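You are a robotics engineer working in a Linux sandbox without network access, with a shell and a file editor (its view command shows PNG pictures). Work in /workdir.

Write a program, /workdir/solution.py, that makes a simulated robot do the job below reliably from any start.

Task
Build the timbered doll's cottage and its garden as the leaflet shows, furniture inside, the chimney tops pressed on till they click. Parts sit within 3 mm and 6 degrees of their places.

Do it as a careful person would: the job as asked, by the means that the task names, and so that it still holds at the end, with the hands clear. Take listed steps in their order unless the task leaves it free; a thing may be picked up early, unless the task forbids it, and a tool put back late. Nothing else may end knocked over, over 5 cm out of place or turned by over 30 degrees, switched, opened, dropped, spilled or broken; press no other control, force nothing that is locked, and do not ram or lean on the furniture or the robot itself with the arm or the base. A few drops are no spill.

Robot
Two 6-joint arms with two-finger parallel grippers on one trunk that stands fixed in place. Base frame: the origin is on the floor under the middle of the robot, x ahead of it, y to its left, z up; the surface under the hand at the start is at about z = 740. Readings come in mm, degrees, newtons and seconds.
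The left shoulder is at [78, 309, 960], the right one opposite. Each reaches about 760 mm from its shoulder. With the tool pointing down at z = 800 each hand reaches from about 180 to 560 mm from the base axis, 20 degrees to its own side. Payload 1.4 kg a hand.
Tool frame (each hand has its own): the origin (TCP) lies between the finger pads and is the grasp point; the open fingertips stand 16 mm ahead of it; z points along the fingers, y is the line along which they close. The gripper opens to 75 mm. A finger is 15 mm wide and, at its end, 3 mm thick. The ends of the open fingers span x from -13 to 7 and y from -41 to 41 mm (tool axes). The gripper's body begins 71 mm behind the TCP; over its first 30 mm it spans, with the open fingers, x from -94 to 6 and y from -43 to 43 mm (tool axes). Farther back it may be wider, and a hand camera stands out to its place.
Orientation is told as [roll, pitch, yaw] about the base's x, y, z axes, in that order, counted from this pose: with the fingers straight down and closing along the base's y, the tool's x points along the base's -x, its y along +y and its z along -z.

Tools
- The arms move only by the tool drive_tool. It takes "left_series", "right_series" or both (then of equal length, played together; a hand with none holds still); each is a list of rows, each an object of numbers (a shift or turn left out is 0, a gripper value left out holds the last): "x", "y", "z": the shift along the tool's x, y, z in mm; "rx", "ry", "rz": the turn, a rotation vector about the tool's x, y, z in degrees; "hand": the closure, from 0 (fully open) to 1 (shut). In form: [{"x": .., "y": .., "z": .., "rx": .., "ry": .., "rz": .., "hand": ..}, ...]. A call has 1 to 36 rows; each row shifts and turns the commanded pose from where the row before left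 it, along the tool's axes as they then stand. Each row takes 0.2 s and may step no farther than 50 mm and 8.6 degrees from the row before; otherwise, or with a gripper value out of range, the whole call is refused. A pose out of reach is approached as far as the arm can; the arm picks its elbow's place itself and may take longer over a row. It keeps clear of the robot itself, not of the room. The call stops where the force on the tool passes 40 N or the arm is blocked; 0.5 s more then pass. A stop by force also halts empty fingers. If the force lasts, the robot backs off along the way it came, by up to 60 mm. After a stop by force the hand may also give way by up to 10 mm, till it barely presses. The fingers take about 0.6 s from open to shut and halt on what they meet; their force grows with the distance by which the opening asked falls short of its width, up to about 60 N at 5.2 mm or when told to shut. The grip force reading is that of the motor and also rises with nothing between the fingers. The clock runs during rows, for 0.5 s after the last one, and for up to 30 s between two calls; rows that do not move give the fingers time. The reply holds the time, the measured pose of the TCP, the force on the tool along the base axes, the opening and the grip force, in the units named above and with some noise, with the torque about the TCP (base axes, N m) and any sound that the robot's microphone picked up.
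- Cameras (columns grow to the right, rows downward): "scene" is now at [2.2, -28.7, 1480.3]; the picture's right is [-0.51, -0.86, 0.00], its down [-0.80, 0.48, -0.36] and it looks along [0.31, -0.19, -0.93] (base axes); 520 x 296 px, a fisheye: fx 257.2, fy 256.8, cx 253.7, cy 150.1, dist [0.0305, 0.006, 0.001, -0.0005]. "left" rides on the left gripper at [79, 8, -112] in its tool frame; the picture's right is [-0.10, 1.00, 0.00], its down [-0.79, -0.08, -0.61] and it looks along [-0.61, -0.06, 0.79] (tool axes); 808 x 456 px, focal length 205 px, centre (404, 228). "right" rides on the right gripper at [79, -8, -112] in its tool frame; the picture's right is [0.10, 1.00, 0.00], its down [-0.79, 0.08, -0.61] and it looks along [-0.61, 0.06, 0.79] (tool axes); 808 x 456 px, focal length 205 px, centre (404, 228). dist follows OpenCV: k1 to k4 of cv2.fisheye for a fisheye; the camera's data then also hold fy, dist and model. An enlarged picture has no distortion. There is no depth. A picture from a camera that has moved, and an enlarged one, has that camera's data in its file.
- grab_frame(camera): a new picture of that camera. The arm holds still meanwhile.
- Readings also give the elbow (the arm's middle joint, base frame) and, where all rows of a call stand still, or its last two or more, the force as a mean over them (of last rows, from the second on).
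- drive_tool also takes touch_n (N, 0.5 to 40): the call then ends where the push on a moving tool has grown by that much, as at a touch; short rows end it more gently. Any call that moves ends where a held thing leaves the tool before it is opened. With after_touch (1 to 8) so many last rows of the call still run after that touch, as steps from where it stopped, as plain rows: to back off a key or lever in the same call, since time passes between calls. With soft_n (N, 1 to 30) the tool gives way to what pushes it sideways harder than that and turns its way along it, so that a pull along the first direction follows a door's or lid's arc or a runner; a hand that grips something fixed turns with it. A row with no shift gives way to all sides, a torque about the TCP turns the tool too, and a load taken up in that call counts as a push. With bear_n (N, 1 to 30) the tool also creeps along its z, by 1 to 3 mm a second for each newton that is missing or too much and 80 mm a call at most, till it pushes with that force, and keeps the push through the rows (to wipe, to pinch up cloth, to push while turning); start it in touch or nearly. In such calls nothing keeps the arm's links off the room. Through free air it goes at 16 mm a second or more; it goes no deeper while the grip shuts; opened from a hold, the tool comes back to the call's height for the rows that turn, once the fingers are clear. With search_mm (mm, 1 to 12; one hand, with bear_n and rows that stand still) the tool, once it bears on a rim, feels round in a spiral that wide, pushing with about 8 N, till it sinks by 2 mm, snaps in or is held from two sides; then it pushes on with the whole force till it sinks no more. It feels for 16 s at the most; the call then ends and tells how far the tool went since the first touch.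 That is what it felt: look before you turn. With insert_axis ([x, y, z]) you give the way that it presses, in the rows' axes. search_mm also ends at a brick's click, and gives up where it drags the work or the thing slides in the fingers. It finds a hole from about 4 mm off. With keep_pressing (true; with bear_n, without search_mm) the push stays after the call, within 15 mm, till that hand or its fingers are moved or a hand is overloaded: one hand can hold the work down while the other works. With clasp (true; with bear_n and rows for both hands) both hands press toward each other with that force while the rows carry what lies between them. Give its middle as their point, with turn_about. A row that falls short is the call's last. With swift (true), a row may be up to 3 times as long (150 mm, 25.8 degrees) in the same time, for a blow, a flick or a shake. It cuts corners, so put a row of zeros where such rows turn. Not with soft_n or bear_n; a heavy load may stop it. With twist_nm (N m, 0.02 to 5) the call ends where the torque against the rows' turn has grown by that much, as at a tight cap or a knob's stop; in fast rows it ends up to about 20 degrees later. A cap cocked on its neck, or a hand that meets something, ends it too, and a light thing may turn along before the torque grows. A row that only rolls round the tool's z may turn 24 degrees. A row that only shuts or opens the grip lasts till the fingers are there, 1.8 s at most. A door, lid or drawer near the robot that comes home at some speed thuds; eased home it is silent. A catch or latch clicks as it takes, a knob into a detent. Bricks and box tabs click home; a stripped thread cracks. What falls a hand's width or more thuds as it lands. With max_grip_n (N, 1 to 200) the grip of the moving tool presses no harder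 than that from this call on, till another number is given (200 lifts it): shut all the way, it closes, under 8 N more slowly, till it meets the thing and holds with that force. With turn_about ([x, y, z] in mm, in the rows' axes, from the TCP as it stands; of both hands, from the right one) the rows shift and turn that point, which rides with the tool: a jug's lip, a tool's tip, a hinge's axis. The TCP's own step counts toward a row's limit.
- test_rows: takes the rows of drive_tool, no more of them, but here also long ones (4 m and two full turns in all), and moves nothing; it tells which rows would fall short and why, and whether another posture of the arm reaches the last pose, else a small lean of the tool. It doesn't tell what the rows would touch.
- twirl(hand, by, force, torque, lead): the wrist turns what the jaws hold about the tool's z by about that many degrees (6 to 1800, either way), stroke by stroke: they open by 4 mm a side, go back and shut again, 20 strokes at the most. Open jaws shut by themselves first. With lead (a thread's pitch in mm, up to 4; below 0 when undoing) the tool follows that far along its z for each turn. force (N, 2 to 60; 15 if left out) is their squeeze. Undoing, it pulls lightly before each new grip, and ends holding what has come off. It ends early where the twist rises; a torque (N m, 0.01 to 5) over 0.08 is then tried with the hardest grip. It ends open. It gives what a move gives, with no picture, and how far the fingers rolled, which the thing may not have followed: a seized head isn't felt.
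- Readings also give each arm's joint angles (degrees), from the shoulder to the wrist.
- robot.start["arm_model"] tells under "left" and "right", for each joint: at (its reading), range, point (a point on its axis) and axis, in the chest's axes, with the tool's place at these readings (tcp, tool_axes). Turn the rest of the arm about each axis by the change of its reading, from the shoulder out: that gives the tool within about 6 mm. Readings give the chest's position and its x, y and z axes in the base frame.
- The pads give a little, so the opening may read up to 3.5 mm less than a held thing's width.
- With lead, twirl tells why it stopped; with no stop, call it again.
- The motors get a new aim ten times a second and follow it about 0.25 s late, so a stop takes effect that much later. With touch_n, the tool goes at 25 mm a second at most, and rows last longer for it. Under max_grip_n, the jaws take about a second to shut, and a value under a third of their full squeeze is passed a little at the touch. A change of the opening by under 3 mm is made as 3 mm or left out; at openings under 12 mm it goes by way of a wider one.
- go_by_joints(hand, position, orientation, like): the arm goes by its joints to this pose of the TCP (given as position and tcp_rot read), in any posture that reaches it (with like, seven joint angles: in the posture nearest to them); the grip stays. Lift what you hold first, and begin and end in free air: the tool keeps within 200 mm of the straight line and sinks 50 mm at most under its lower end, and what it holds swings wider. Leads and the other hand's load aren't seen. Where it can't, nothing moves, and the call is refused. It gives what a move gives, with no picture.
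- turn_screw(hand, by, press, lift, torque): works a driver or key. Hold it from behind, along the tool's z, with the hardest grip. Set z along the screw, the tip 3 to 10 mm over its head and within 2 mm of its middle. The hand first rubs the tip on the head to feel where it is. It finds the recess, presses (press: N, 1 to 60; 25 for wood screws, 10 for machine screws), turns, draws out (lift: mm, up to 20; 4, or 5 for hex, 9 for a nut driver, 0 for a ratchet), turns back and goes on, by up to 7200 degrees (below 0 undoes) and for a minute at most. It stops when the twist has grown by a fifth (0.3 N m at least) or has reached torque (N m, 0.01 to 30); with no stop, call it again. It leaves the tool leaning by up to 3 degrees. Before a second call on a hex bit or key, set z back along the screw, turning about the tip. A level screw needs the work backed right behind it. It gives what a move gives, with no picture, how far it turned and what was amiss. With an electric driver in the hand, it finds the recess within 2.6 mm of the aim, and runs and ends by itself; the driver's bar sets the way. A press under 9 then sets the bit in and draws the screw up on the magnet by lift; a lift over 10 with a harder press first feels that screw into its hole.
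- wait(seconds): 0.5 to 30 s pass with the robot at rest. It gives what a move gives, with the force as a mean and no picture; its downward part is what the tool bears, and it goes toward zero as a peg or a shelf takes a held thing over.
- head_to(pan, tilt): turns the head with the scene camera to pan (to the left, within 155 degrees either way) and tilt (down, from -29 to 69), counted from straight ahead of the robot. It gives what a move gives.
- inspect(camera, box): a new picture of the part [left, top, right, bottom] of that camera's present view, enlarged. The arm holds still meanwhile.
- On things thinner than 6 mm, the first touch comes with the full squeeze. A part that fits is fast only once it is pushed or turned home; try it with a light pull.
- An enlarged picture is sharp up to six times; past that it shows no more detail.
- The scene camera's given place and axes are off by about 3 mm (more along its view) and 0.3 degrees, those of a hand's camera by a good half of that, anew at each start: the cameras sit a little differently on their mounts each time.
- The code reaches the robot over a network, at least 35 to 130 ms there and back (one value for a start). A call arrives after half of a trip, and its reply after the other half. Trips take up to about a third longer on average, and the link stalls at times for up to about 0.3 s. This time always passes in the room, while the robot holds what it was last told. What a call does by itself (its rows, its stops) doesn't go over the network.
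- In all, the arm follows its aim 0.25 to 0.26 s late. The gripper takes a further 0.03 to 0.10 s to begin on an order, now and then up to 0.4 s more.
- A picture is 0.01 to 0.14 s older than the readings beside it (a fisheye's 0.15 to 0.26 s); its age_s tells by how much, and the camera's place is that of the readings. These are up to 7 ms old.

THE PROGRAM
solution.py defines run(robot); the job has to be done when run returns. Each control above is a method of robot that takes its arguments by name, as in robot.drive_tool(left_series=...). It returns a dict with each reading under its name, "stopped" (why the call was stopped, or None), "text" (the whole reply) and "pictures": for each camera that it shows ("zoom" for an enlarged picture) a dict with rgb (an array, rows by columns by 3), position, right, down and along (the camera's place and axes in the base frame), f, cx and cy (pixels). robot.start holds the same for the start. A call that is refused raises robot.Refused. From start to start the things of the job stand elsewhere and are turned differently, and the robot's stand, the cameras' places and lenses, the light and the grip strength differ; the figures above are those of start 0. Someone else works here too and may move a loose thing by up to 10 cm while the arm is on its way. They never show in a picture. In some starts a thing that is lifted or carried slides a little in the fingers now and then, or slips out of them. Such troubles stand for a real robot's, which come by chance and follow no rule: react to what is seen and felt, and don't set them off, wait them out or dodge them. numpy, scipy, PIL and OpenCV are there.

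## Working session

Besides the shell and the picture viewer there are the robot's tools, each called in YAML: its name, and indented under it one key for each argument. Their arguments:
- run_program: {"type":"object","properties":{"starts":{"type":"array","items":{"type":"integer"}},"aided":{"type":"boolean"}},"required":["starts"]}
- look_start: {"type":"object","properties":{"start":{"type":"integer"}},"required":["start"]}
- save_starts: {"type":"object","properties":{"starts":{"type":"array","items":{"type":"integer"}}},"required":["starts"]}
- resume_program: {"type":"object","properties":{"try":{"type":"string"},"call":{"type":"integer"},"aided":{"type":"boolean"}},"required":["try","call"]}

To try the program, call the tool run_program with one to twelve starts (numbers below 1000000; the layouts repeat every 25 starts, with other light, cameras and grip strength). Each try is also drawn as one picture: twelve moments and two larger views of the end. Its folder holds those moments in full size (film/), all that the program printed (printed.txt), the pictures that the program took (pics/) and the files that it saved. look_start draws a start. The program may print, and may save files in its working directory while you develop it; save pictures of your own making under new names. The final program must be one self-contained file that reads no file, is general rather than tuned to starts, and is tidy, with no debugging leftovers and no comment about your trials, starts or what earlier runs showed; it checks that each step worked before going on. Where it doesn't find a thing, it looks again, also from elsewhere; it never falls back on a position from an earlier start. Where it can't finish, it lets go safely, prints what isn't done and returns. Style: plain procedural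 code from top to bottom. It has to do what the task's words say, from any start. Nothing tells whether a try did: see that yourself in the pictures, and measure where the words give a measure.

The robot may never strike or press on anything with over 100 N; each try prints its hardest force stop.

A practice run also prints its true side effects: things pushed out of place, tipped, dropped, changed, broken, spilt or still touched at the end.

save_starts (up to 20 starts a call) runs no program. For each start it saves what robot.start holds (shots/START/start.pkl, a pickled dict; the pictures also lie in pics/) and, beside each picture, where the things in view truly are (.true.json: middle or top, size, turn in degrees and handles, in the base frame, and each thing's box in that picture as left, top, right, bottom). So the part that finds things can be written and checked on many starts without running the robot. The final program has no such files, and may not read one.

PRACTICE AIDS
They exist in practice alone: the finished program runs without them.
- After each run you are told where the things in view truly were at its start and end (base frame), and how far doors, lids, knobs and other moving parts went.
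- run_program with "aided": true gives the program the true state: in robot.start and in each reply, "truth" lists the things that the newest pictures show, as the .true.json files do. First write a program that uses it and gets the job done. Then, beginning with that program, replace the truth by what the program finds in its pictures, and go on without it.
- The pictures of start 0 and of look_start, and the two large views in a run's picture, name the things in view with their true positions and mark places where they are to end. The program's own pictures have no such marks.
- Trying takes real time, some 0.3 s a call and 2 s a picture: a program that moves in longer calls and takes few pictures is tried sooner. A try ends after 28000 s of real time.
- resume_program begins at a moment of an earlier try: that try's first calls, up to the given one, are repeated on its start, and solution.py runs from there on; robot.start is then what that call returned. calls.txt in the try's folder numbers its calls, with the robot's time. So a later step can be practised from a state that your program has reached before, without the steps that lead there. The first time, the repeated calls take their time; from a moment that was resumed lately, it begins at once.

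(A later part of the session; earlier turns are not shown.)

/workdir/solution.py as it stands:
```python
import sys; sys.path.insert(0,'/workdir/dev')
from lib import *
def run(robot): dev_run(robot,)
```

```bash
cd /workdir && cat src/e_plan.py && cat src/e_route.py
```

```text
# ---------------------------------------------------------------------------
# Planning: clearances, paths and grips
# ---------------------------------------------------------------------------

TRAVEL_ROOM = 14.0  # what a travelling arm keeps clear, as it trails its command
LEVERS = np.radians([700, 700, 480, 300, 230, 170.0])  # millimetres per degree of each joint, at the most


def other_hand(hand):
    return HANDS[1 - HANDS.index(hand)]


def link_poses(T, points, axes):
    ends = [points[1], points[2], points[3], apply(T, WRIST)]
    along = [unit(b - a) for a, b in zip(ends, ends[1:])]
    return [pose(a, np.column_stack([np.cross(axes[2], z), axes[2], z])) for a, z in zip(ends, along)]


def finger_poses(T, width):
    return [T @ pose((0, side * max(width, 0) / 2, 0)) for side in (-1, 1)]


def arm_bodies(arm, q=None):
    T, P, A, _ = true_chain(arm, arm["q"] if q is None else q, arm["lean"])
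    return ([(PALM_MASK, T)] + list(zip(FINGER_MASKS, finger_poses(T, arm["width"])))
            + list(zip(LINK_MASKS, link_poses(T, P, A))))


def part_pose(job, part):
    return tool_of(job["arms"][part["hand"]]) @ part["in hand"] if part["hand"] else part["T"]


def goal_of(job, part):
    """Where a part belongs, given how the part that takes it has come to sit."""
    if part["kind"] not in BEARERS:
        return part["goal"]
    bearer = bearer_of(job, part)
    nominal = min(variants(KINDS[bearer["kind"]], bearer["goal"]), key=lambda T: gap(T, bearer["T"])[1])
    return bearer["T"] @ inverse(nominal) @ part["goal"]


def bearer_of(job, part):
    return next((other for other in job["parts"] if other["kind"] == BEARERS.get(part["kind"])), None)


def part_bodies(job, without=()):
    """The parts that are known to be somewhere; those that are built in come first."""
    return [(KINDS[part["kind"]]["shape"], part_pose(job, part)) for part in sorted(job["parts"], key=lambda part: not part["done"])
            if (part["hand"] or part["T"] is not None) and not any(part is other for other in without)]


def obstacles(bodies):
    """The planes and bounding boxes of all solids of bodies, in the kit's frame."""
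    planes, low, high = [], [], []
    for form, T in bodies:
        planes.append(form["planes"] @ inverse(T))
        middle, half = apply(T, (form["low"] + form["high"]) / 2), (form["high"] - form["low"]) / 2 @ np.abs(T[:3, :3].T)
        low.append(middle - half)
        high.append(middle + half)
    return np.concatenate(planes), np.concatenate(low), np.concatenate(high)


def surroundings(job, hand, without=(), other_arm=True):
    """What an arm and its load have to keep clear of."""
    arm = job["arms"][hand]
    return obstacles(FIXED + [(ROOM, np.eye(4)), (TRUNK, arm["kit"])] + part_bodies(job, [arm["held"], *without])
                     + arm_bodies(job["arms"][other_hand(hand)]) * other_arm)


def clearance(around, points, limit):
    """The least distance from points to the obstacles, up to limit; negative inside of them."""
    planes, low, high = around
    near = np.flatnonzero((low < points.max(0) + limit).all(1) & (high > points.min(0) - limit).all(1))
    apart = 0.0
    for k in range(3):
        apart = apart + np.maximum(np.maximum(low[near, k] - points[:, k, None], points[:, k, None] - high[near, k]), 0) ** 2
    i, j = np.nonzero(apart < limit ** 2)
    if not len(i):
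        return limit
    distance = (np.einsum("ijk,ik->ij", planes[near[j], :, :3], points[i]) + planes[near[j], :, 3]).max(1)
    return min(limit, np.where(apart[i, j] > 0, np.maximum(distance, np.sqrt(apart[i, j])), distance).min())


def finger_points(T, width, finger=FINGER_SKIN):
    points = finger + [0, width / 2, 0]
    return apply(T, np.r_[points, points * [1, -1, 1]])


def arm_clearance(arm, around, q, width, limit, load=None):
    """How clear the arm is at the angles q; its palm and links are given some room of their own."""
    T, P, A, _ = true_chain(arm, q, np.zeros(6))
    least = clearance(around, finger_points(T, width), limit)
    if load is not None:
        least = clearance(around, apply(T, load), max(least, 0.1)) if least > 0 else least
    for points in [apply(T, PALM_SKIN)] + [apply(L, link) for L, link in zip(link_poses(T, P, A), LINK_SKINS)]:
        if least > 0:
            least = min(least, clearance(around, points, least + 5) - 5)
    return least


def load_of(arm):
    part = arm["held"]
    return apply(part["in hand"], KINDS[part["kind"]]["skin"]) if part else None


def way_is_clear(room_at, a, b):
    """Walks from the angles a to b in steps that the clearance found allows."""
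    length, done = np.linalg.norm((b - a) * LEVERS) + 1e-6, 0.0
    while done < 1:
        room = room_at(a + (b - a) * done)
        if room < 0:
            return False
        done += (room + 7) / length
    return True


def plan_path(job, hand, goal):
    """Joint angles to pass on the way to goal, or None."""
    arm, around = job["arms"][hand], surroundings(job, hand)
    start, load = arm["q"], load_of(arm)
    ends = [min(TRAVEL_ROOM, arm_clearance(arm, around, q, arm["width"], TRAVEL_ROOM, load) - 1) for q in (start, goal)]

    def room_at(q):
        needed = min(end + 0.25 * np.linalg.norm((q - at) * LEVERS) for end, at in zip(ends, (start, goal)))
        return arm_clearance(arm, around, q, arm["width"], 36, load) - min(needed, TRAVEL_ROOM)

    if ends[1] < 0:
        return None
    if way_is_clear(room_at, start, goal):
        return [goal]
    low, high = arm["range"][:, 0] + 8, arm["range"][:, 1] - 8
    low[2], low[4], high[4] = STRAIGHT_ELBOW + 8, 20, 160
    trees = [[(start, [])], [(goal, [])]]
    for attempt in range(400):
        mine, theirs = trees[attempt % 2], trees[1 - attempt % 2]
        q, trail = mine[job["dice"].integers(len(mine))]
        lift = np.array([0, -1.0, 0.3, 0.7, 0, 0]) * job["dice"].uniform(4, 30)
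        new = np.clip(q + lift + job["dice"].normal(0, min(2 + attempt / 4, 22), 6), low, high)
        if room_at(new) < 0 or not way_is_clear(room_at, q, new):
            continue
        mine.append((new, trail + [q]))
        for there, rest in sorted(theirs, key=lambda node: np.linalg.norm((node[0] - new) * LEVERS))[:2]:
            if way_is_clear(room_at, new, there):
                path = trail + [q, new, there] + rest[::-1]
                return (path[::-1] if attempt % 2 else path)[1:]
    return None


# ---------------------------------------------------------------------------
# Grips, and routes from where a part is to where it belongs
# ---------------------------------------------------------------------------

GROUND_CORNER, GROUND_SIZE = np.array([-400, -650]), np.array([600, 1300])  # of the height map, in cells of 1 mm
MARGINS, MARGIN_COSTS = (1, 2, 4, 7), np.array([np.inf, 3.0, 1.2, 0.4, 0.0])
LEANS = sorted(range(-27, 28, 3), key=abs)  # of the pads, where the arm cannot reach otherwise
BACK_OFF, STAND_OFF = 35.0, 65.0  # how far a hand waits from a part that lies, and from one in the other hand
TABLE_COST, HANDOVER_COST = 6.0, 8.0


def backed(tool, distance):
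    return tool @ pose(-distance * Z)


def ground_under(bodies, ground):
    """A height map with bodies added."""
    ground = ground.copy()
    for form, T in bodies:
        corners = apply(T, form["points"])[:, :2] - GROUND_CORNER
        (x0, y0), (x1, y1) = np.clip([corners.min(0), corners.max(0) + 1], 0, GROUND_SIZE).astype(int)
        spots = np.mgrid[x0:x1, y0:y1, :1].reshape(3, -1).T + np.r_[GROUND_CORNER + 0.5, 0]
        tops = 1e5 * (1 - cast([(form, T)], 1e5 * Z, spots - 1e5 * Z)[0])
        ground[x0:x1, y0:y1] = np.maximum(ground[x0:x1, y0:y1], tops.reshape(x1 - x0, y1 - y0))
    return ground


def ground_of(job, without=()):
    if "ground" not in job:
        job["ground"] = ground_under(FIXED + [(LEAFLET, np.eye(4)), (TRUNK, job["arms"]["left"]["kit"])],
                                     np.full(GROUND_SIZE, TABLE_Z, np.float32))
    return ground_under(part_bodies(job, list(without) + [part for part in job["parts"] if part["hand"]]), job["ground"])


def cells_of(points):
    """Where points lie in a flattened height map."""
    x, y = (np.clip(points[..., k] - GROUND_CORNER[k], 0, GROUND_SIZE[k] - 1).astype(np.int32) for k in (0, 1))
    return x * np.int32(GROUND_SIZE[1]) + y


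def widened(ground):
    """The height map grown by each of the margins."""
    return [cv2.dilate(ground, cv2.getStructuringElement(cv2.MORPH_ELLIPSE, (2 * r + 1, 2 * r + 1))).ravel() + 0.7 * r - 0.4
            for r in MARGINS]


def spread_out(poses, points):
    """Points, alike or each pose's own, as all the poses place them."""
    poses = poses.astype(np.float32)
    return points.astype(np.float32) @ np.swapaxes(poses[..., :3, :3], -1, -2) + poses[..., None, :3, 3]


def hand_distance(points, width, slack):
    """How far points in the tool's frame are from a hand that closes to width from slack a side wider."""
    x, y, z = points[..., 0], np.abs(points[..., 1]) - width / 2, points[..., 2]
    heights, rears, thicks = np.array(FINGER)[::-1].T
    finger = np.maximum.reduce([z - 16, x - FINGER_FRONT, 0.7 * (np.interp(z, heights, rears) - x),
                                y - slack - np.interp(z, heights, thicks), 5 * (0.9 - y)])
    palm = np.maximum.reduce([z + 56, np.abs(points[..., 1]) - 50, -102 - x, x - 108, np.minimum(x - 12, z + 96)])
    return np.minimum(finger, palm)


def grips_of(kind):
    """All ways to take a kind of part: the tool's poses in its frame, the widths, the costs and the pads' middles."""
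    if "grips" in kind:
        return kind["grips"]
    planes, grips, dice = kind["shape"]["planes"], [], np.random.default_rng(0)
    heights, rears, _ = np.array(FINGER)[::-1].T
    for rank, (axis, bounds) in enumerate(kind["faces"]):
        normal, extent = np.eye(3)[axis], np.ptp(bounds, axis=1)
        width, narrow = extent[axis], np.delete(extent, axis).min() < 14
        ticks = [[b.mean()] if k == axis else np.arange(b[0] + 0.75, b[1], 1.5) for k, b in enumerate(bounds)]
        face = np.stack(np.meshgrid(*ticks), -1).reshape(-1, 3)
        for side in (1, -1):
            surface = face + side * normal * (width / 2 - 0.2)
            face = face[(surface @ planes[..., :3].transpose(0, 2, 1) + planes[:, None, :, 3]).max(2).min(0) < 0.8]
        pitch = np.clip(extent / 8, 3, 12)
        spots = np.unique(np.round((face - bounds.mean(1)) / pitch), axis=0) * pitch + bounds.mean(1)
        for angle in range(0, 360, 10) if kind["turns"] or axis < 2 else (0,):
            for side in (1, -1):
                z = turn(normal, angle) @ np.roll(normal, 1)
                R = np.column_stack([np.cross(side * normal, z), side * normal, z])
                tips = np.concatenate([spots - ahead * z for ahead in ((9, 12, 14.5) if narrow else (9,))])
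                x, _, depth = np.moveaxis((face - tips[:, None]) @ R, -1, 0)
                inset = np.minimum.reduce([16 - depth, depth + 17, FINGER_FRONT - x, 0.7 * (x - np.interp(depth, heights, rears))])
                weight = np.clip(inset / 4, 0, 1)
                keep = (weight.sum(1) > 1) & (depth.min(1) > -45)
                weight, tips, swallowed = weight[keep], tips[keep], -depth[keep].min(1)
                area = weight.sum(1)
                pad = weight @ face / area[:, None]
                span = weight @ (face ** 2).sum(1) / area - (pad ** 2).sum(1)
                cost = (12 / (span + 1) + 8 / (area + 1) + np.linalg.norm((pad - kind["middle"])[:, :2], axis=1) / 18
                        + np.maximum(0, swallowed - 5) / 40)
                G = np.tile(pose(R=R), (len(tips), 1, 1))
                G[:, :3, 3] = tips
                room = hand_distance((kind["skin"] - tips[:, None]) @ R, width, 6).min(1, initial=9)
                cost = cost + np.clip((3 - room) / 1.5, 0, None) ** 2
                keep = np.flatnonzero((room > 0.9) & (cost < 14))
                keep = keep[np.argsort(cost[keep] + dice.random(len(keep)))[:7 if z[2] > 0.2 else 12 if rank and kind["turns"] else 45]]
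                grips.append((G[keep], np.full(len(keep), width), cost[keep], pad[keep]))
    kind["grips"] = dict(zip(("G", "width", "cost", "pad"), (np.concatenate(column) for column in zip(*grips))))
    return kind["grips"]


def variants(kind, T):
    """The poses that put a part where T does."""
    return np.array([T @ flat_pose(0, 0, 0, angle) for angle in kind["turns"] or range(0, 360, 15)])


def leaned(tools, pads, degrees):
    """Tool poses turned about the pads, so that the line they close along is out of level."""
    R = Rotation.from_rotvec(unit(np.cross(tools[:, :3, 1], Z)) * np.radians(degrees)).as_matrix()
    tools = tools.copy()
    tools[:, :3, :3], tools[:, :3, 3] = R @ tools[:, :3, :3], pads + np.einsum("ijk,ik->ij", R, tools[:, :3, 3] - pads)
    return tools


def reach_costs(arm, tools, rise):
    """What speaks against tool poses for the arm itself, which also has to rise and back off from them."""
    cost = np.full(len(tools), np.inf)
    k = np.flatnonzero((tools[:, 2, 2] < 0.2) & (np.abs(tools[:, 2, 1]) < 0.55) & ((tools[:, 2] @ HAND_CORNERS.T).min(1) > TABLE_Z))
    cost[k] = (np.arccos(np.clip(-tools[k, 2, 2], -1, 1)) / 0.9) ** 2 + 4 * tools[k, 2, 1] ** 2
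    for before, after in ((0, 0), (rise, 0), (0, -BACK_OFF)):
        cost[k] += rough_joints(arm, pose(before * Z) @ tools[k] @ pose(after * Z))[1] / 3
        k = k[np.isfinite(cost[k])]
    return cost


def trunk_room(aims, widths):
    """How far hands at reckoned poses are from the robot's platform and the feet of its arms, up to 50."""
    room, near = np.full(len(aims), 50.0), np.flatnonzero((aims[:, 0, 3] < 400) & (aims[:, 2, 3] < 1150))
    for some in np.array_split(near, len(near) // 300 + 1):
        x, y, z = np.moveaxis(spread_out(aims[some], HAND_HULL + HULL_OPENS * widths[some, None, None]), -1, 0)
        for beside, above in ((x - 160, np.maximum(z - 842, 785 - z)), (np.hypot(x - 60, np.abs(y) - 300) - 48, z - 985)):
            apart = np.where((beside > 0) & (above > 0), np.hypot(beside, above), np.maximum(beside, above))
            room[some] = np.minimum(room[some], apart.min(1))
    return room


def trunk_costs(arm, tools, widths):
    """What speaks against tool poses that the robot will hardly let its hand take, or come to."""
    rooms = [trunk_room(reckoned(arm, rough_joints(arm, backed(tools, back))[0] + SHOULDER_FRICTION), widths + 12) + back / 8
             for back in (0, BACK_OFF)]
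    return np.where(np.minimum(*rooms) > 2, np.clip((15 - np.minimum(*rooms)) / 3.5, 0, None) ** 2, np.inf)


def room_costs(tools, widths, grounds):
    """What speaks against tool poses in a height map's surroundings."""
    level = np.zeros(len(tools), int)
    k = np.arange(len(tools))
    for points, least in ((PALM_SWEEP, len(MARGINS)), (FINGER_SWEEP, 1)):
        local = points if least > 1 else points + np.sign(points[:, 1:2]) * widths[k, None, None] / 2 * Y
        placed = spread_out(tools[k], local)
        cells, level[:] = cells_of(placed), 0
        level[k] = least - 1 + sum((placed[..., 2] > ground[cells]).all(1) for ground in grounds[least - 1:])
        k = np.flatnonzero(level >= least)
    return MARGIN_COSTS[level]


def stances(arm, grips, poses, rise, grounds=None, leans=(0,)):
    """For each grip the least cost of holding a part at one of the poses, which pose that is, and the lean."""
    tools = (poses[None] @ grips["G"][:, None]).reshape(-1, 4, 4)
    pads = spread_out(poses, grips["pad"]).transpose(1, 0, 2).reshape(-1, 3)
    widths, cost, lean = np.repeat(grips["width"], len(poses)), np.full(len(tools), np.inf), np.zeros(len(tools))
    for degrees in leans:
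        k = np.flatnonzero(np.isinf(cost) & (tools[:, 2, 2] < 0.2) & (np.abs(tools[:, 2, 1]) < (0.1 if degrees else 1)))
        if len(k):
            tried = leaned(tools[k], pads[k], degrees)
            cost[k], lean[k] = reach_costs(arm, tried, rise) + (degrees != 0) * (2 + (degrees / 8) ** 2), degrees
            tools[k] = np.where(np.isfinite(cost[k])[:, None, None], tried, tools[k])
    if grounds is not None:
        k = np.flatnonzero(np.isfinite(cost))
        for some in np.array_split(k, len(k) // 500 + 1):
            cost[some] += room_costs(tools[some], widths[some], grounds)
        k = np.flatnonzero(np.isfinite(cost))
        if len(k):
            cost[k] += trunk_costs(arm, tools[k], widths[k])
    which = cost.reshape(-1, len(poses)).argmin(1)
    best = np.arange(len(which)) * len(poses) + which
    return {"cost": cost[best], "T": poses[which], "lean": lean[best], "tool": tools[best]}


def goal_stances(job, part, arm, grips, grounds):
    """Stances at a part's goal. A panel may be let go part way down its grooves, or leaning in their mouths."""
    kind, depth, best = KINDS[part["kind"]], part["depth"], None
    ways = [(depth, LEANS[:1], 0), (25, LEANS[:1], 1.5), (8, LEANS[1:], 1.5)][:3 if depth > 25 else 1]
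    for sunk, leans, extra in ways:
        if best is None or (best["cost"] + grips["cost"]).min() > extra + 2:
            way = stances(arm, grips, variants(kind, shifted(goal_of(job, part), (depth - sunk) * Z)), sunk + 16, grounds, leans)
            blind = 4 * np.clip(way["tool"][:, 2, :3] @ arm["mount"][:3, 2] + 0.35, 0, None)
            way.update(cost=way["cost"] + extra + blind + bad_luck(part, arm["hand"], way["tool"]), sunk=np.full(len(blind), sunk))
            if best is not None:
                kept = best["cost"] <= way["cost"]
                for name in way:
                    way[name][kept] = best[name][kept]
            best = way
    return best


def resting_places(job, kind, ground, rests):
    """Free places on the mat or beside it where a part can be put down in one of the rests."""
    dice, count = job["dice"], 2500
    middle = (job["arms"]["left"]["kit"] @ [380, 0, 0, 1])[:2]
    spots = dice.uniform((MAT_BOX[0], -520), (MAT_BOX[1], 520), (count, 2))
    on_mat = ground.ravel()[cells_of(spots)] > TABLE_Z / 2
    poses = np.array([flat_pose(*spot, TABLE_Z * (not high), dice.uniform(0, 360)) @ rests[dice.integers(len(rests))]
                      for spot, high in zip(spots, on_mat)])
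    cells = cells_of(spread_out(poses, kind["skin"][::1 + len(kind["skin"]) // 300]))
    room = np.where(on_mat, *(cv2.distanceTransform(np.uint8(np.abs(ground - level) < 0.5), cv2.DIST_L2, 3).ravel()[cells].min(1)
                              for level in (0, TABLE_Z)))
    order = np.argsort(np.linalg.norm(spots - middle, axis=1) / 12 - np.minimum(room, 30) + dice.uniform(0, 12, count))
    return poses[order[room[order] > 6][:70]]


def handover_costs(kind, grips):
    """For each pair of grips, what speaks against two hands having them at once, and the part's turn between them."""
    turns = np.array([flat_pose(0, 0, 0, angle) for angle in kind["turns"] or (0, 90, 180, 270)])
    between = np.linalg.inv(grips["G"])[:, None, None] @ turns[None, None] @ grips["G"][None, :, None]
    room = np.full(between.shape[:3], -1.0)
    a, b, c = np.nonzero(between[..., 2, 2] < 0.5)
    for some in np.array_split(np.arange(len(a)), len(a) // 2000 + 1):
        points = HAND_OUTLINE + np.sign(HAND_OUTLINE[:, 1:2]) * (grips["width"][b[some], None, None] / 2) * Y
        room[a[some], b[some], c[some]] = hand_distance(spread_out(between[a[some], b[some], c[some]], points),
                                                        grips["width"][a[some], None], 6).min(1)
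    room = np.minimum(room, room.transpose(1, 0, 2)[..., -np.arange(len(turns))])
    cost = np.where(room > 3, np.clip((9 - room) / 4, 0, None) ** 2, np.inf)
    return cost.min(2), turns[cost.argmin(2)]


def meeting_pose(job, giver, given, taken, width):
    """A pose in the air at which a part can pass from one grip to another that is so wide, or None."""
    arms = job["arms"][giver], job["arms"][other_hand(giver)]
    poses = np.tile(np.eye(4), (4000, 1, 1))
    poses[:, :3, :3] = Rotation.from_quat(job["dice"].normal(size=(len(poses), 4))).as_matrix()
    poses[:, :3, 3] = apply(arms[0]["kit"], job["dice"].uniform((330, -120, 930), (480, 120, 1050), (len(poses), 3)))
    cost = sum(rough_joints(arm, poses @ backed(G, back))[1] / 2 + (poses @ G)[:, 2, 2] / 2
               for arm, G in zip(arms, (given, taken)) for back in (0, STAND_OFF))
    arounds = [surroundings(job, arm["hand"], other_arm=False) for arm in arms]
    for k in np.argsort(cost)[:25]:
        if np.isfinite(cost[k]):
            q = [joints_for(arm, poses[k] @ G) for arm, G in zip(arms, (given, taken))]
            giving, waiting = arm_bodies(arms[0], q[0]), joints_for(arms[1], poses[k] @ backed(taken, STAND_OFF))
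            if (all(arm_clearance(arm, around, angles, 30, 30) >= 25 for arm, around, angles in zip(arms, arounds, q))
                    and arm_clearance(arms[1], obstacles(giving[3:]), q[1], 30, 20) >= 15
                    and arm_clearance(arms[1], arounds[1], waiting, width + 12, 20) >= 15
                    and arm_clearance(arms[1], obstacles(giving), waiting, width + 12, 20) >= 8):
                return poses[k]
    return None


def some_of(grips, k):
    return {name: column[k] for name, column in grips.items()}


def held_grip(part):
    return {"G": inverse(part["in hand"])[None], "width": np.array([part["width"]]), "cost": np.zeros(1), "pad": part["pad"][None]}


def rise_at(part, T):
    """How far a part at T has to be lifted to be well free."""
    return 12 + (part["depth"] if gap(T, part["goal"])[0] < part["depth"] + 5 else 13)


def arm_fits(job, part, hand, tool):
    """Whether the arm's links are clear with its tool there."""
    arm = job["arms"][hand]
    T, P, A, _ = true_chain(arm, joints_for(arm, tool), np.zeros(6))
    around = surroundings(job, hand, [part], other_arm=False)
    return all(clearance(around, apply(L, link), 15) > 12 for L, link in zip(link_poses(T, P, A), LINK_SKINS))


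def bad_luck(part, hand, tools):
    """What speaks against tool poses that are like those which have been tried before."""
    cost = np.zeros(len(tools))
    for tried_hand, tried in part["tried"]:
        unlike = np.linalg.norm(tools[:, :3, 3] - tried[:3, 3], axis=1) / 15 + np.linalg.norm(tools[:, :3, :3] - tried[:3, :3], axis=(1, 2))
        cost += 1.5 * np.clip(1 - unlike, 0, 1) * (tried_hand == hand)
    return cost


def next_leg(job, part):
    """The best next thing to do with a part: to "take" it, or else to bring it to the "goal", "table" or other "hand"."""
    for thorough in (False, True, True, True):
        leg = plan_route(job, part, thorough)
        if leg:
            return leg
        if thorough and not part["hand"] and not KINDS[part["kind"]]["turns"]:
            part["T"] = part["T"] @ flat_pose(0, 0, 0, 5)
    return None


def plan_route(job, part, thorough):
    """The first leg of the cheapest route. Changes of grip are weighed if they promise much, or if asked to be thorough."""
    kind, arms = KINDS[part["kind"]], [job["arms"][hand] for hand in HANDS]
    ground = ground_of(job, [part])
    grounds, grips = widened(ground), grips_of(kind)

    def at_goal(grips):
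        return [goal_stances(job, part, arm, grips, grounds) for arm in arms]

    if part["hand"]:
        held = held_grip(part)
        ends = at_goal(held)
        h = HANDS.index(part["hand"])
        if ends[h]["cost"][0] < part["expected"] + 2 and arm_fits(job, part, HANDS[h], ends[h]["tool"][0]):
            return dict(some_of(ends[h], 0), to="goal")
        grips = {name: np.concatenate([held[name], grips[name]]) for name in grips}
        start = np.full((2, len(grips["G"])), np.inf)
        start[h, 0] = 0
    else:
        picks = [stances(arm, grips, variants(kind, part["T"]), rise_at(part, part["T"]), grounds, LEANS) for arm in arms]
        # A light grip with leaning pads lifts a part straight only from over its middle.
        askew = np.linalg.norm((grips["pad"] - kind["middle"]) @ part["T"][:2, :3].T, axis=1) / 4
        start = grips["cost"] + [pick["cost"] + askew * (pick["lean"] != 0) + bad_luck(part, hand, pick["tool"])
                                 for hand, pick in zip(HANDS, picks)]
    ends = at_goal(grips)
    end = np.array([stance["cost"] for stance in ends])
    places, table, pair, few = [], np.zeros((0,) + end.shape), np.zeros((0, 0)), np.zeros(0, int)
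    if np.isinf(start).all():
        return None
    if thorough or not (start + end).min() < start.min() + (end + grips["cost"]).min() + TABLE_COST:
        noise = job["dice"].exponential(1.5, end.shape[1])
        ranked = [np.argsort(cost + noise)[:np.isfinite(cost).sum()] for cost in [*start, *(end + grips["cost"])]]
        many, few = (np.unique(np.concatenate([order[:count] for order in ranked])) for count in (200, 45))
        rests = [rest for rest in rests_of(kind, 0.25) if rest[2, 3] + kind["middle"] @ rest[2, :3] > 4]
        places = resting_places(job, kind, ground, rests) if rests else []
        table = np.full((len(places),) + end.shape, np.inf)
        for m, place in enumerate(places):
            for h, arm in enumerate(arms):
                table[m, h, many] = stances(arm, some_of(grips, many), variants(kind, place)[::1 + 2 * (not kind["turns"])], 40)["cost"]
        pair, pair_turns = handover_costs(kind, some_of(grips, few))
    checked = {}
    for _ in range(400):
        to_go = end
        for _ in range(2):
            onward = to_go + grips["cost"]
            by_table = table + (table + onward).min((1, 2), keepdims=True) + TABLE_COST
            by_hand = np.full(end.shape + (len(few),), np.inf)
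            by_hand[:, few] = pair + onward[::-1, None, few] + HANDOVER_COST
            options = np.array([end, by_table.min(0, initial=np.inf), by_hand.min(2, initial=np.inf)])
            to_go = options.min(0)
        h, g = np.unravel_index((start + to_go).argmin(), end.shape)
        if np.isinf(start[h, g] + to_go[h, g]):
            break
        way = options[:, h, g].argmin()
        if way == 0:
            leg = dict(some_of(ends[h], g), to="goal")
            if not arm_fits(job, part, HANDS[h], leg["tool"]):
                end[h, g] = np.inf
                continue
        elif way == 1:
            m = by_table[:, h, g].argmin()
            if m not in checked:
                checked[m] = [stances(arm, some_of(grips, many), variants(kind, places[m]), 40, grounds) for arm in arms]
                table[m][:, many] = [stance["cost"] for stance in checked[m]]
                continue
            leg = dict(some_of(checked[m][h], np.searchsorted(many, g)), to="table")
            if not arm_fits(job, part, HANDS[h], leg["tool"]):
                table[m, h, g] = np.inf
                continue
        else:
            a, b = np.searchsorted(few, g), by_hand[h, g].argmin()
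            leg = dict(some_of(grips, few[b]), to="hand", turn=pair_turns[a, b], expected=end[1 - h, few[b]])
            leg["T"] = meeting_pose(job, HANDS[h], grips["G"][g], leg["turn"] @ leg["G"], leg["width"])
            if leg["T"] is None:
                pair[a, b] = np.inf
                continue
        if part["hand"]:
            return leg
        if arm_fits(job, part, HANDS[h], picks[h]["tool"][g]):
            return {**some_of(picks[h], g), **some_of(grips, g), "to": "take", "hand": HANDS[h], "then": leg,
                    "total": start[h, g] + to_go[h, g], "expected": end[h, g] if way == 0 else -np.inf}
        start[h, g] = np.inf
    return None
```

```bash
cd /workdir && cat src/b_kit.py; cat dev/go.sh; cat dev/devlib.py 2>/dev/null | head -150; ls dev
```

```text
# ---------------------------------------------------------------------------
# The kit. Its frame lies on the mat under the middle of the cottage, x to the
# back, y to the left. A part's frame lies in the middle of its underside.
# ---------------------------------------------------------------------------

GRASS, PINE, STONE, OAK = (103, 130, 60), (178, 142, 92), (172, 161, 137), (91, 64, 43)
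MAT, EARTH, BRASS, PLASTER = (139, 116, 92), (113, 92, 68), (155, 108, 32), (262, 248, 214)
BEAM, RED, GLASS, BRICK = (98, 71, 48), (180, 87, 65), (110, 130, 140), (183, 105, 75)
SLATE, TILE, PINK, CLAY = (119, 119, 122), (188, 102, 74), (216, 151, 151), (203, 121, 79)
LEAF, BARK, CASK, BLUE = (90, 123, 67), (84, 58, 39), (150, 104, 64), (80, 96, 124)
WHITE, CAP, SOOT, STEEL = (225, 210, 184), (163, 150, 127), (58, 50, 42), (85, 85, 82)
TABLE, HOLLOW = (215, 203, 180), (110, 65, 42)
MASK = (-1, -1, -1)  # the colour of what pictures are not asked about

TABLE_Z, LAWN_Z, POST_Z = -9.0, 13.6, 71.6
LOFT_Z = POST_Z + 5
ROOF_Z = 71.6
STUB_Z = ROOF_Z + 69.4
CAP_Z = STUB_Z + 24
MAT_BOX = (-254.0, 65.7, -389.6, 389.6)
TABLE_FRONT = -290.0


def lathe(profile, colour):
    """A turned shape from pairs of radius and height. Where its cones meet, they show an edge only in outline."""
    cones = [cone(0, 0, a[0], b[0], a[1], b[1], colour) for a, b in zip(profile, profile[1:])]
    for lower, upper, (_, z) in zip(cones, cones[1:], profile[1:]):
        joints = [[edge for edge in piece["edges"] if edge[0][2] == edge[1][2] == z] for piece in (lower, upper)]
        for piece in (lower, upper):
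            piece["edges"] = [edge for edge in piece["edges"] if not edge[0][2] == edge[1][2] == z]
        for a, b, *sides, _ in joints[0]:
            twin = min(joints[1], key=lambda edge: np.linalg.norm(edge[0] + edge[1] - a - b))
            lower["edges"].append((a, b, *(min(pair, key=lambda side: abs(side[2])) for pair in (sides, twin[2:4])), True))
    return cones


def prism(outline, x0, x1, colour):
    return solid([(x, y, z) for x in (x0, x1) for y, z in outline], colour)


def painted(y0, y1, z0, z1, colour):
    return block(-2.1, 2.1, y0, y1, z0, z1, colour)


def foot(dx, dy, inset, height, colour):
    """The bevelled lower end of a part."""
    return solid([(a * (dx / 2 - less), b * (dy / 2 - less), z) for a in (-1, 1) for b in (-1, 1)
                  for less, z in ((inset, 0), (0, height))], colour)


def wall_solids(length, studs=(), sill=True):
    end = length / 2 - 3.5
    return ([box(0, 0, 4, length, 2, 57.6, PLASTER), foot(4, length, 1, 2, PLASTER), painted(-end, end, 52, 56, BEAM)]
            + [painted(-end, end, z, z + 4, BEAM) for z in (2, 16) if sill]
            + [painted(y - 1.9, y + 1.9, 6, 52, BEAM) for y in studs])


def gable_solids():
    return [prism([(-41, 8), (41, 8), (0, 49)], -2, 2, PLASTER), box(0, 0, 4, 60, 1, 8, PLASTER), foot(4, 60, 0.6, 1, PLASTER),
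            painted(-14, 14, 30.8, 34, BEAM), painted(-37, 37, 8, 11.4, BEAM)]


def fence_solids():
    outline = [(-2.05, 10), (2.05, 10), (-2.05, 25.8), (2.05, 25.8), (0, 28.8)]
    return ([box(0, 0, 4, 62, 1, 10, WHITE), foot(4, 62, 0.6, 1, WHITE), box(0, 0, 3, 60, 18.8, 21.3, WHITE)]
            + [prism([(7.03 * k + y, z) for y, z in outline], -2, 2, WHITE) for k in range(-4, 5)])


def loft_solids():
    solids = [box(0, 0, 96, 156, 0, 5, PINE), box(0, 0, 40, 5, 5, 29, PLASTER)] + frame(0, 33, 22, 38, 3, 3, 5, 8, BLUE)
    for y in (-70, 70):
        solids += [box(0, y + s * 3.95, 61.2, 3.1, 5, 13, OAK) for s in (-1, 1)]
        solids += [solid([(s * x, y + dy, z) for dy in (-5.5, 5.5)
                          for x, z in ((30.6, 5), (45, 5), (45, 7.5), (39.5, 13), (30.6, 13))], OAK) for s in (-1, 1)]
    return solids


def roof_solids():
    slabs = [solid([(s * x, y, z) for y in (-82, 82) for x, z in ((57.4, 2.4), (55, 0), (0, 59.6), (0, 54.8))], SLATE)
             for s in (-1, 1)]
    peg = [(a * w, b * w - 48, z) for a in (-1, 1) for b in (-1, 1) for w, z in ((5, 69.4), (5, 76), (3.8, 78))]
    return slabs + [box(0, 0, 8, 163.2, 55.6, 68, TILE), box(0, -48, 20, 22, 49.6, 69.4, BRICK), solid(peg, PINE)]


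def chimney_solids():
    pegs = [cone(0, y, 2.5, r, z0, z1, PINE, 12) for y in (-10, 10) for r, z0, z1 in ((2.5, 24, 29.4), (1.5, 29.4, 31))]
    return [box(0, 0, 20, 22, 0, 20, BRICK), box(0, 0, 22, 34, 20, 24, CAP)] + pegs


def post_solids():
    solids = []
    for sx in (-1, 1):
        for sy in (-1, 1):
            pieces = ((-2.5, 6, -2.5, 6), (-6, -2.5, 2.5, 6), (2.5, 6, -6, -2.5), (-6, -2.5, -6, -2.5))
            solids += [block(sx * (40 + a), sx * (40 + b), sy * (70 + c), sy * (70 + d), LAWN_Z, POST_Z, OAK)
                       for a, b, c, d in pieces]
            solids.append(disc(sx * 40, sy * 70, 2, POST_Z, POST_Z + 4, BRASS, 12))
        solids += [box(x, sx * 20, dx, dy, LAWN_Z, POST_Z, OAK)
                   for x, dx, dy in ((-44.25, 3.5, 12), (-40, 5, 5), (-35.75, 3.5, 12))]
    return solids


def garden_solids():
    z = LAWN_Z
    return ([box(-28, 0, 170, 250, 0, z - 0.1, GRASS), box(0, 0, 80, 140, z - 0.1, z, PINE),
             block(-112, -44, -11, 11, z - 0.1, z, STONE)]
            + frame(15, 28, 20, 44, 3, 3, z, z + 4, OAK) + frame(0, -41, 38, 18, 3, 3, z, z + 4, STONE)
            + [wall for y in (-52.1, 52.1) for wall in frame(-100, y, 4.6, 63.5, 3.7, 4.25, z, z + 7.9, STONE)]
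            + ring(-36, -103, 10.9, 14.2, z, z + 4, STONE) + ring(-28, 106.2, 3.9, 8.4, z, z + 11.6, EARTH))


def holder_solids(x, y, length, height):
    end = length / 2 + 7
    return ([box(x + s * 5.3, y, 5.8, 2 * end, 0, height, PINE) for s in (-1, 1)]
            + [box(x, y + s * (end - 3), 4.8, 6, 0, height, PINE) for s in (-1, 1)])


def kind(solids, faces, turns=(0, 180)):
    """A kind of part. Faces are what the pads may take: the axis they close along and a box.

    Turns are those about z that leave it the same; a turned part has none listed.
    """
    size = np.ptp(np.concatenate([s["points"] for s in solids]), axis=0).max()
    form = shape(solids, np.clip(size / 35, 0.6, 1.5))
    volumes = [ConvexHull(s["points"]).volume for s in solids]
    return {"shape": form, "skin": skin(solids, max(2.5, size / 25)), "size": size, "turns": turns,
            "centre": (form["points"].min(0) + form["points"].max(0)) / 2,
            "middle": np.average([s["points"].mean(0) for s in solids], 0, volumes),
            "faces": [(axis, np.reshape(b, (3, 2))) for axis, b in faces]}


def wall_kind(solids, length):
    return kind(solids, [(axis, (-2, 2, -length / 2, length / 2, 0, 57.6)) for axis in (0, 2)])


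KINDS = {
    "stair": kind([block(-9, 9, 6 * k - 21, 21, 7 * k, 7 * k + 7, PINE) for k in range(7)],
                  [(0, (-9, 9, -21, 21, 0, 49)), (1, (-9, 9, 15, 21, 42, 49)), (1, (-9, 9, -21, 21, 0, 7)),
                   (2, (-9, 9, 15, 21, 0, 49))], (0,)),
    "fireplace": kind([box(0, 0, 36, 16, 0, 22.5, BRICK), box(0, 0, 36.4, 16.4, 22.5, 26.3, OAK),
                       box(0, 0, 24, 16, 26.3, 46, BRICK), box(0, 0, 20, 16.2, 3.7, 19, SOOT)],
                      [(1, (-12, 12, -8, 8, 0, 46)), (0, (-12, 12, -8, 8, 26.3, 46)), (0, (-18, 18, -8, 8, 0, 26.3)),
                       (2, (-12, 12, -8, 8, 0, 46))]),
    "side wall": wall_kind(wall_solids(74, (-12, 12)), 74),
    "long wall": wall_kind(wall_solids(134, (-48, -24, 0, 24, 48)), 134),
    "door": wall_kind(wall_solids(34, sill=False) + [painted(-11, 11, 0, 46.1, RED)], 34),
    "window": wall_kind(wall_solids(44) + [painted(-8.4, 8.4, 26.6, 43, GLASS)], 44),
    "loft": kind(loft_solids(), [(1, (-20, 20, -2.5, 2.5, 5, 29)), (0, (-20, 20, -2.5, 2.5, 5, 29)),
                                 (2, (-48, 48, -60, 60, 0, 5))], (0,)),
    "cot": kind([block(-10, 10, -18, 15.6, 0, 8, OAK), block(-10, 10, 15.6, 18, 0, 17, OAK),
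                 block(-6.8, 6.8, 7.4, 14.7, 8, 11.5, WHITE), block(-9.4, 9.4, -17.3, 6, 8, 11.7, PINK)],
                [(0, (-10, 10, -18, 18, 0, 10)), (1, (-10, 10, -18, 18, 0, 8)), (1, (-10, 10, 15.6, 18, 10, 17)),
                 (2, (-9, 9, -17, 6, 0, 11.7))], (0,)),
    "gable": kind(gable_solids(), [(0, (-2, 2, -41, 41, 0, 49)), (1, (-2, 2, -30, 30, 0, 8)), (2, (-2, 2, -3, 3, 0, 49))]),
    "roof": kind(roof_solids(), [(0, (-4, 4, -37, 81, 56, 68)), (1, (-5, 5, -53, -43, 69.4, 76)),
                                 (1, (-10, 10, -59, -37, 52, 69.4)), (0, (-10, 10, -59, -37, 52, 69.4))], (0,)),
    "chimney": kind(chimney_solids(), [(0, (-11, 11, -17, 17, 10, 24)), (1, (-11, 11, -17, 17, 10, 24)),
                                       (0, (-10, 10, -11, 11, 0, 20)), (1, (-10, 10, -11, 11, 0, 20)),
                                       (2, (-10, 10, -6, 6, 0, 24))]),
    "pot": kind(lathe([(6, 0), (6, 2), (5.5, 3), (5.25, 12), (6, 13), (6, 15)], CLAY)
                + [disc(0, 0, 4, 15, 15.1, SOOT), disc(0, 0, 3.05, -0.05, 0, HOLLOW)],
                [(0, (-6, 6, -1, 1, 0, 15)), (2, (-6, 6, -6, 6, 0, 15))], ()),
    "barrel": kind(lathe([(9.3, 0), (10.6, 8.7), (10.6, 16.3), (9.3, 25)], CASK),
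                   [(0, (-10.6, 10.6, -1, 1, 5, 20)), (2, (-9, 9, -9, 9, 0, 25))], ()),
    "tree": kind(lathe([(1.9, 0), (3.5, 2.5), (3.5, 36.5)], BARK)
                 + lathe([(5, 36.5), (13.1, 41.5), (16.1, 53), (13.2, 64.5), (4.9, 70.6)], LEAF),
                 [(0, (-3.5, 3.5, -1, 1, 3, 36)), (0, (-16.1, 16.1, -1, 1, 48, 58))], ()),
    "fence": kind(fence_solids(), [(0, (-2, 2, -31, 31, 0, 27)), (1, (-2, 2, -31, 31, 1, 10)), (2, (-2, 2, -29, 29, 0, 28.8))]),
}

# The leaflet's steps in order: the kind of part, its place, and how deep it is sunk into what takes it.
STEPS = [
    ("stair", flat_pose(15, 28, LAWN_Z), 4), ("fireplace", flat_pose(0, -41, LAWN_Z), 4),
    ("long wall", flat_pose(40, 0, LAWN_Z), 58),
    ("side wall", flat_pose(0, -70, LAWN_Z, 90), 58), ("side wall", flat_pose(0, 70, LAWN_Z, 90), 58),
    ("door", flat_pose(-40, 0, LAWN_Z), 58),
    ("window", flat_pose(-40, -45, LAWN_Z), 58), ("window", flat_pose(-40, 45, LAWN_Z), 58),
    ("loft", flat_pose(0, 0, POST_Z), 4),
    ("cot", flat_pose(0, 33, LOFT_Z), 3),
    ("gable", flat_pose(0, 70, LOFT_Z, 90), 8), ("gable", flat_pose(0, -70, LOFT_Z, 90), 8),
    ("roof", flat_pose(0, 0, ROOF_Z), 6),
    ("chimney", flat_pose(0, -48, STUB_Z), 8.6),
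    ("pot", flat_pose(0, -38, CAP_Z), 7), ("pot", flat_pose(0, -58, CAP_Z), 7),
    ("barrel", flat_pose(-36, -103, LAWN_Z), 4), ("tree", flat_pose(-28, 106.2, LAWN_Z), 11.6),
    ("fence", flat_pose(-100, 52.1, LAWN_Z), 8), ("fence", flat_pose(-100, -52.1, LAWN_Z), 8),
]
BEARERS = {"cot": "loft", "gable": "loft", "roof": "loft", "chimney": "roof", "pot": "chimney"}

# The holders that are fixed to the mat: what they are made for, their place, the slot's length and depth.
HOLDERS = [("long wall", 33.6, 232, 134, 13), ("side wall", -70.4, 200, 74, 13), ("side wall", -18.4, 200, 74, 13),
           ("door", -18.4, 320, 34, 13), ("window", -70.4, 320, 44, 13), ("window", -122.4, 182, 44, 13),
           ("gable", -126.4, -215, 60, 7.8), ("gable", -74.4, -215, 60, 7.8),
           ("fence", -156.4, 55, 62, 9.8), ("fence", -156.4, -55, 62, 9.8)]

FIXED = ([(shape(solids), np.eye(4)) for solids in
          [garden_solids(), post_solids(), [block(*MAT_BOX, TABLE_Z, 0, MAT)],
           [box(-216.5, 45, 20, 20, 0, 14, PINE), disc(-216.5, 45, 4, 14, 14.1, OAK)]]
          + [holder_solids(*holder[1:]) for holder in HOLDERS]])


# ---------------------------------------------------------------------------
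# The robot's own shape
# ---------------------------------------------------------------------------

# Sections of a finger: z, its rear edge and its thickness. The front edge is straight.
FINGER = [(16, -5, 1.9), (8, -13, 3.2), (-4, -23.5, 5.2), (-16, -33.5, 8.5), (-30, -47.5, 14.5),
          (-42, -62, 19.5), (-52, -90, 23.5), (-62, -94, 23.5)]
FINGER_FRONT = 6.3
FINGERTIPS = np.array([(x, y, 16) for x in (-5, FINGER_FRONT) for y in (-1.9, 1.9)])


def finger_solids(side, colour, grow=0.0):
    sections = [[(x, side * y, z + grow) for x in (rear - grow, FINGER_FRONT + grow) for y in (-grow, thick + grow)]
                for z, rear, thick in FINGER]
    return [solid(a + b, colour) for a, b in zip(sections, sections[1:])] + [
        block(-94, FINGER_FRONT, 0, side * 24, -70, -62, colour)]


PALM = [block(-96, 7, -44, 44, -84, -61, MASK), disc(-44, 0, 31, -175, -84, MASK, 12),
        block(-96, -72, -16, 16, -105, -84, MASK), block(-15, 75, -14, 14, -126, -114, MASK),
        block(70, 102, -23, 23, -135, -102, MASK)]
LINKS = [block(-42, 42, -45, 45, 85, 309, MASK), block(-55, 55, -45, 45, -45, 292, MASK),
         block(-88, 35, -42, 42, -38, 106, MASK)]
WRIST = np.array([-44, 0, -166.3])

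FINGER_SHAPES = [shape(finger_solids(side, STEEL)[:-1]) for side in (-1, 1)]
FINGER_MASKS = [shape(finger_solids(side, MASK, 0.7), 50) for side in (-1, 1)]
PALM_MASK, LINK_MASKS = shape(PALM, 50), [shape([link], 50) for link in LINKS]
FINGER_SKIN = np.r_[skin(finger_solids(1, MASK)[:3], 2.5), skin(finger_solids(1, MASK)[3:], 7)]
PALM_SKIN, LINK_SKINS = skin(PALM, 16), [skin([link], 40) for link in LINKS]
HAND_CORNERS = np.array([[x, side * y, z, 1] for side in (-1, 1) for x, y, z in
                         ((6, 4, 16), (-5, 4, 16), (-94, 40, -58), (100, 22, -104), (-44, 45, -200))])
# What the robot keeps clear of itself: the hulls of the fingers, the palm, and the camera with some room.
FINGER_HULL = skin([solid(np.concatenate([piece["points"] for piece in finger_solids(1, MASK)]), MASK)], 9) + 0.01 * Y
HAND_HULL = np.r_[FINGER_HULL, FINGER_HULL * [1, -1, 1], skin(PALM[:-1] + [block(62, 110, -31, 31, -143, -94, MASK)], 18)]
HULL_OPENS = np.outer(np.sign(HAND_HULL[:, 1]) * (np.arange(len(HAND_HULL)) < 2 * len(FINGER_HULL)), Y / 2)
FINGER_SWEEP = np.concatenate([skin(finger_solids(1, MASK)[k:k + 2], spacing) for k, spacing in ((0, 3.5), (2, 7), (4, 11))])
FINGER_SWEEP[:, 1] += np.where(FINGER_SWEEP[:, 1] > 0.5, 3, 0.1)
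FINGER_SWEEP = np.r_[FINGER_SWEEP, FINGER_SWEEP * [1, -1, 1]]
PALM_SWEEP = np.r_[PALM_SKIN, skin(PALM, 40) - 35 * Z]
HAND_OUTLINE = np.array([(x, side * y, z) for side in (-1, 1) for z in (16, 10, 4, -3, -10, -18, -27, -38, -50, -62)
                         for x in np.linspace(np.interp(z, *np.array(FINGER)[::-1, :2].T), FINGER_FRONT, 3)
                         for y in (0.1, 6 + np.interp(z, *np.array(FINGER)[::-1, ::2].T))]
                        + [(x, y, z) for x, z in ((-96, -84), (-75, -175), (7, -84), (102, -102), (102, -135), (60, -114)) for y in (-20, 20)])

# Where the arms must not go: the table, the leaning leaflet behind the mat, and the room's right side.
# Parts may lie before the leaflet's ends, so only a hand that takes them may go there.
EASEL = [solid([(x, y, z) for y in (-half, half) for x, z in ((front, TABLE_Z), (240, 270), (400, 270), (400, TABLE_Z))], MASK)
         for half, front in ((170, 78), (290, 145), (290, 78))]
LEAFLET, AROUND_LEAFLET = shape(EASEL[:2], 999), shape(EASEL[2:], 999)
ROOM = shape([block(TABLE_FRONT, 900, -900, 900, -200, TABLE_Z, MASK), block(-900, 900, -900, -665, -200, 900, MASK)] + EASEL[:2], 999)
# The robot's platform, the mast of its head and the feet of its arms, in the base frame.
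TRUNK = shape([block(-300, 160, -420, 420, 785, 842, MASK), block(-300, 130, -420, 420, 500, 785, MASK),
               block(-300, 40, -70, 70, 842, 1600, MASK)] + [disc(60, y, 48, 842, 985, MASK, 12) for y in (-300, 300)], 999)
#!/bin/bash
# go.sh "python kwargs for dev_run"
cat > /workdir/solution.py <<X
import sys; sys.path.insert(0,'/workdir/dev')
from lib import *
def run(robot): dev_run(robot,$1)
X
D.pkl
OFF.pkl
P.pkl
Pf.pkl
V5d.pkl
__pycache__
batch.py
bench.py
build.py
case.py
debug.py
ed.py
exp.py
explore.py
f1.py
f2.py
f3.py
f4.py
f5.py
f6.py
f7.py
f8.py
f9.py
fitmodel.py
go.sh
kin.py
lib.py
looks.py
mini.py
mont.py
near.py
plot.py
pmodel.py
refit.py
show.py
sum.py
t.py
t2.py
world.py
x1.py
x2.py
```

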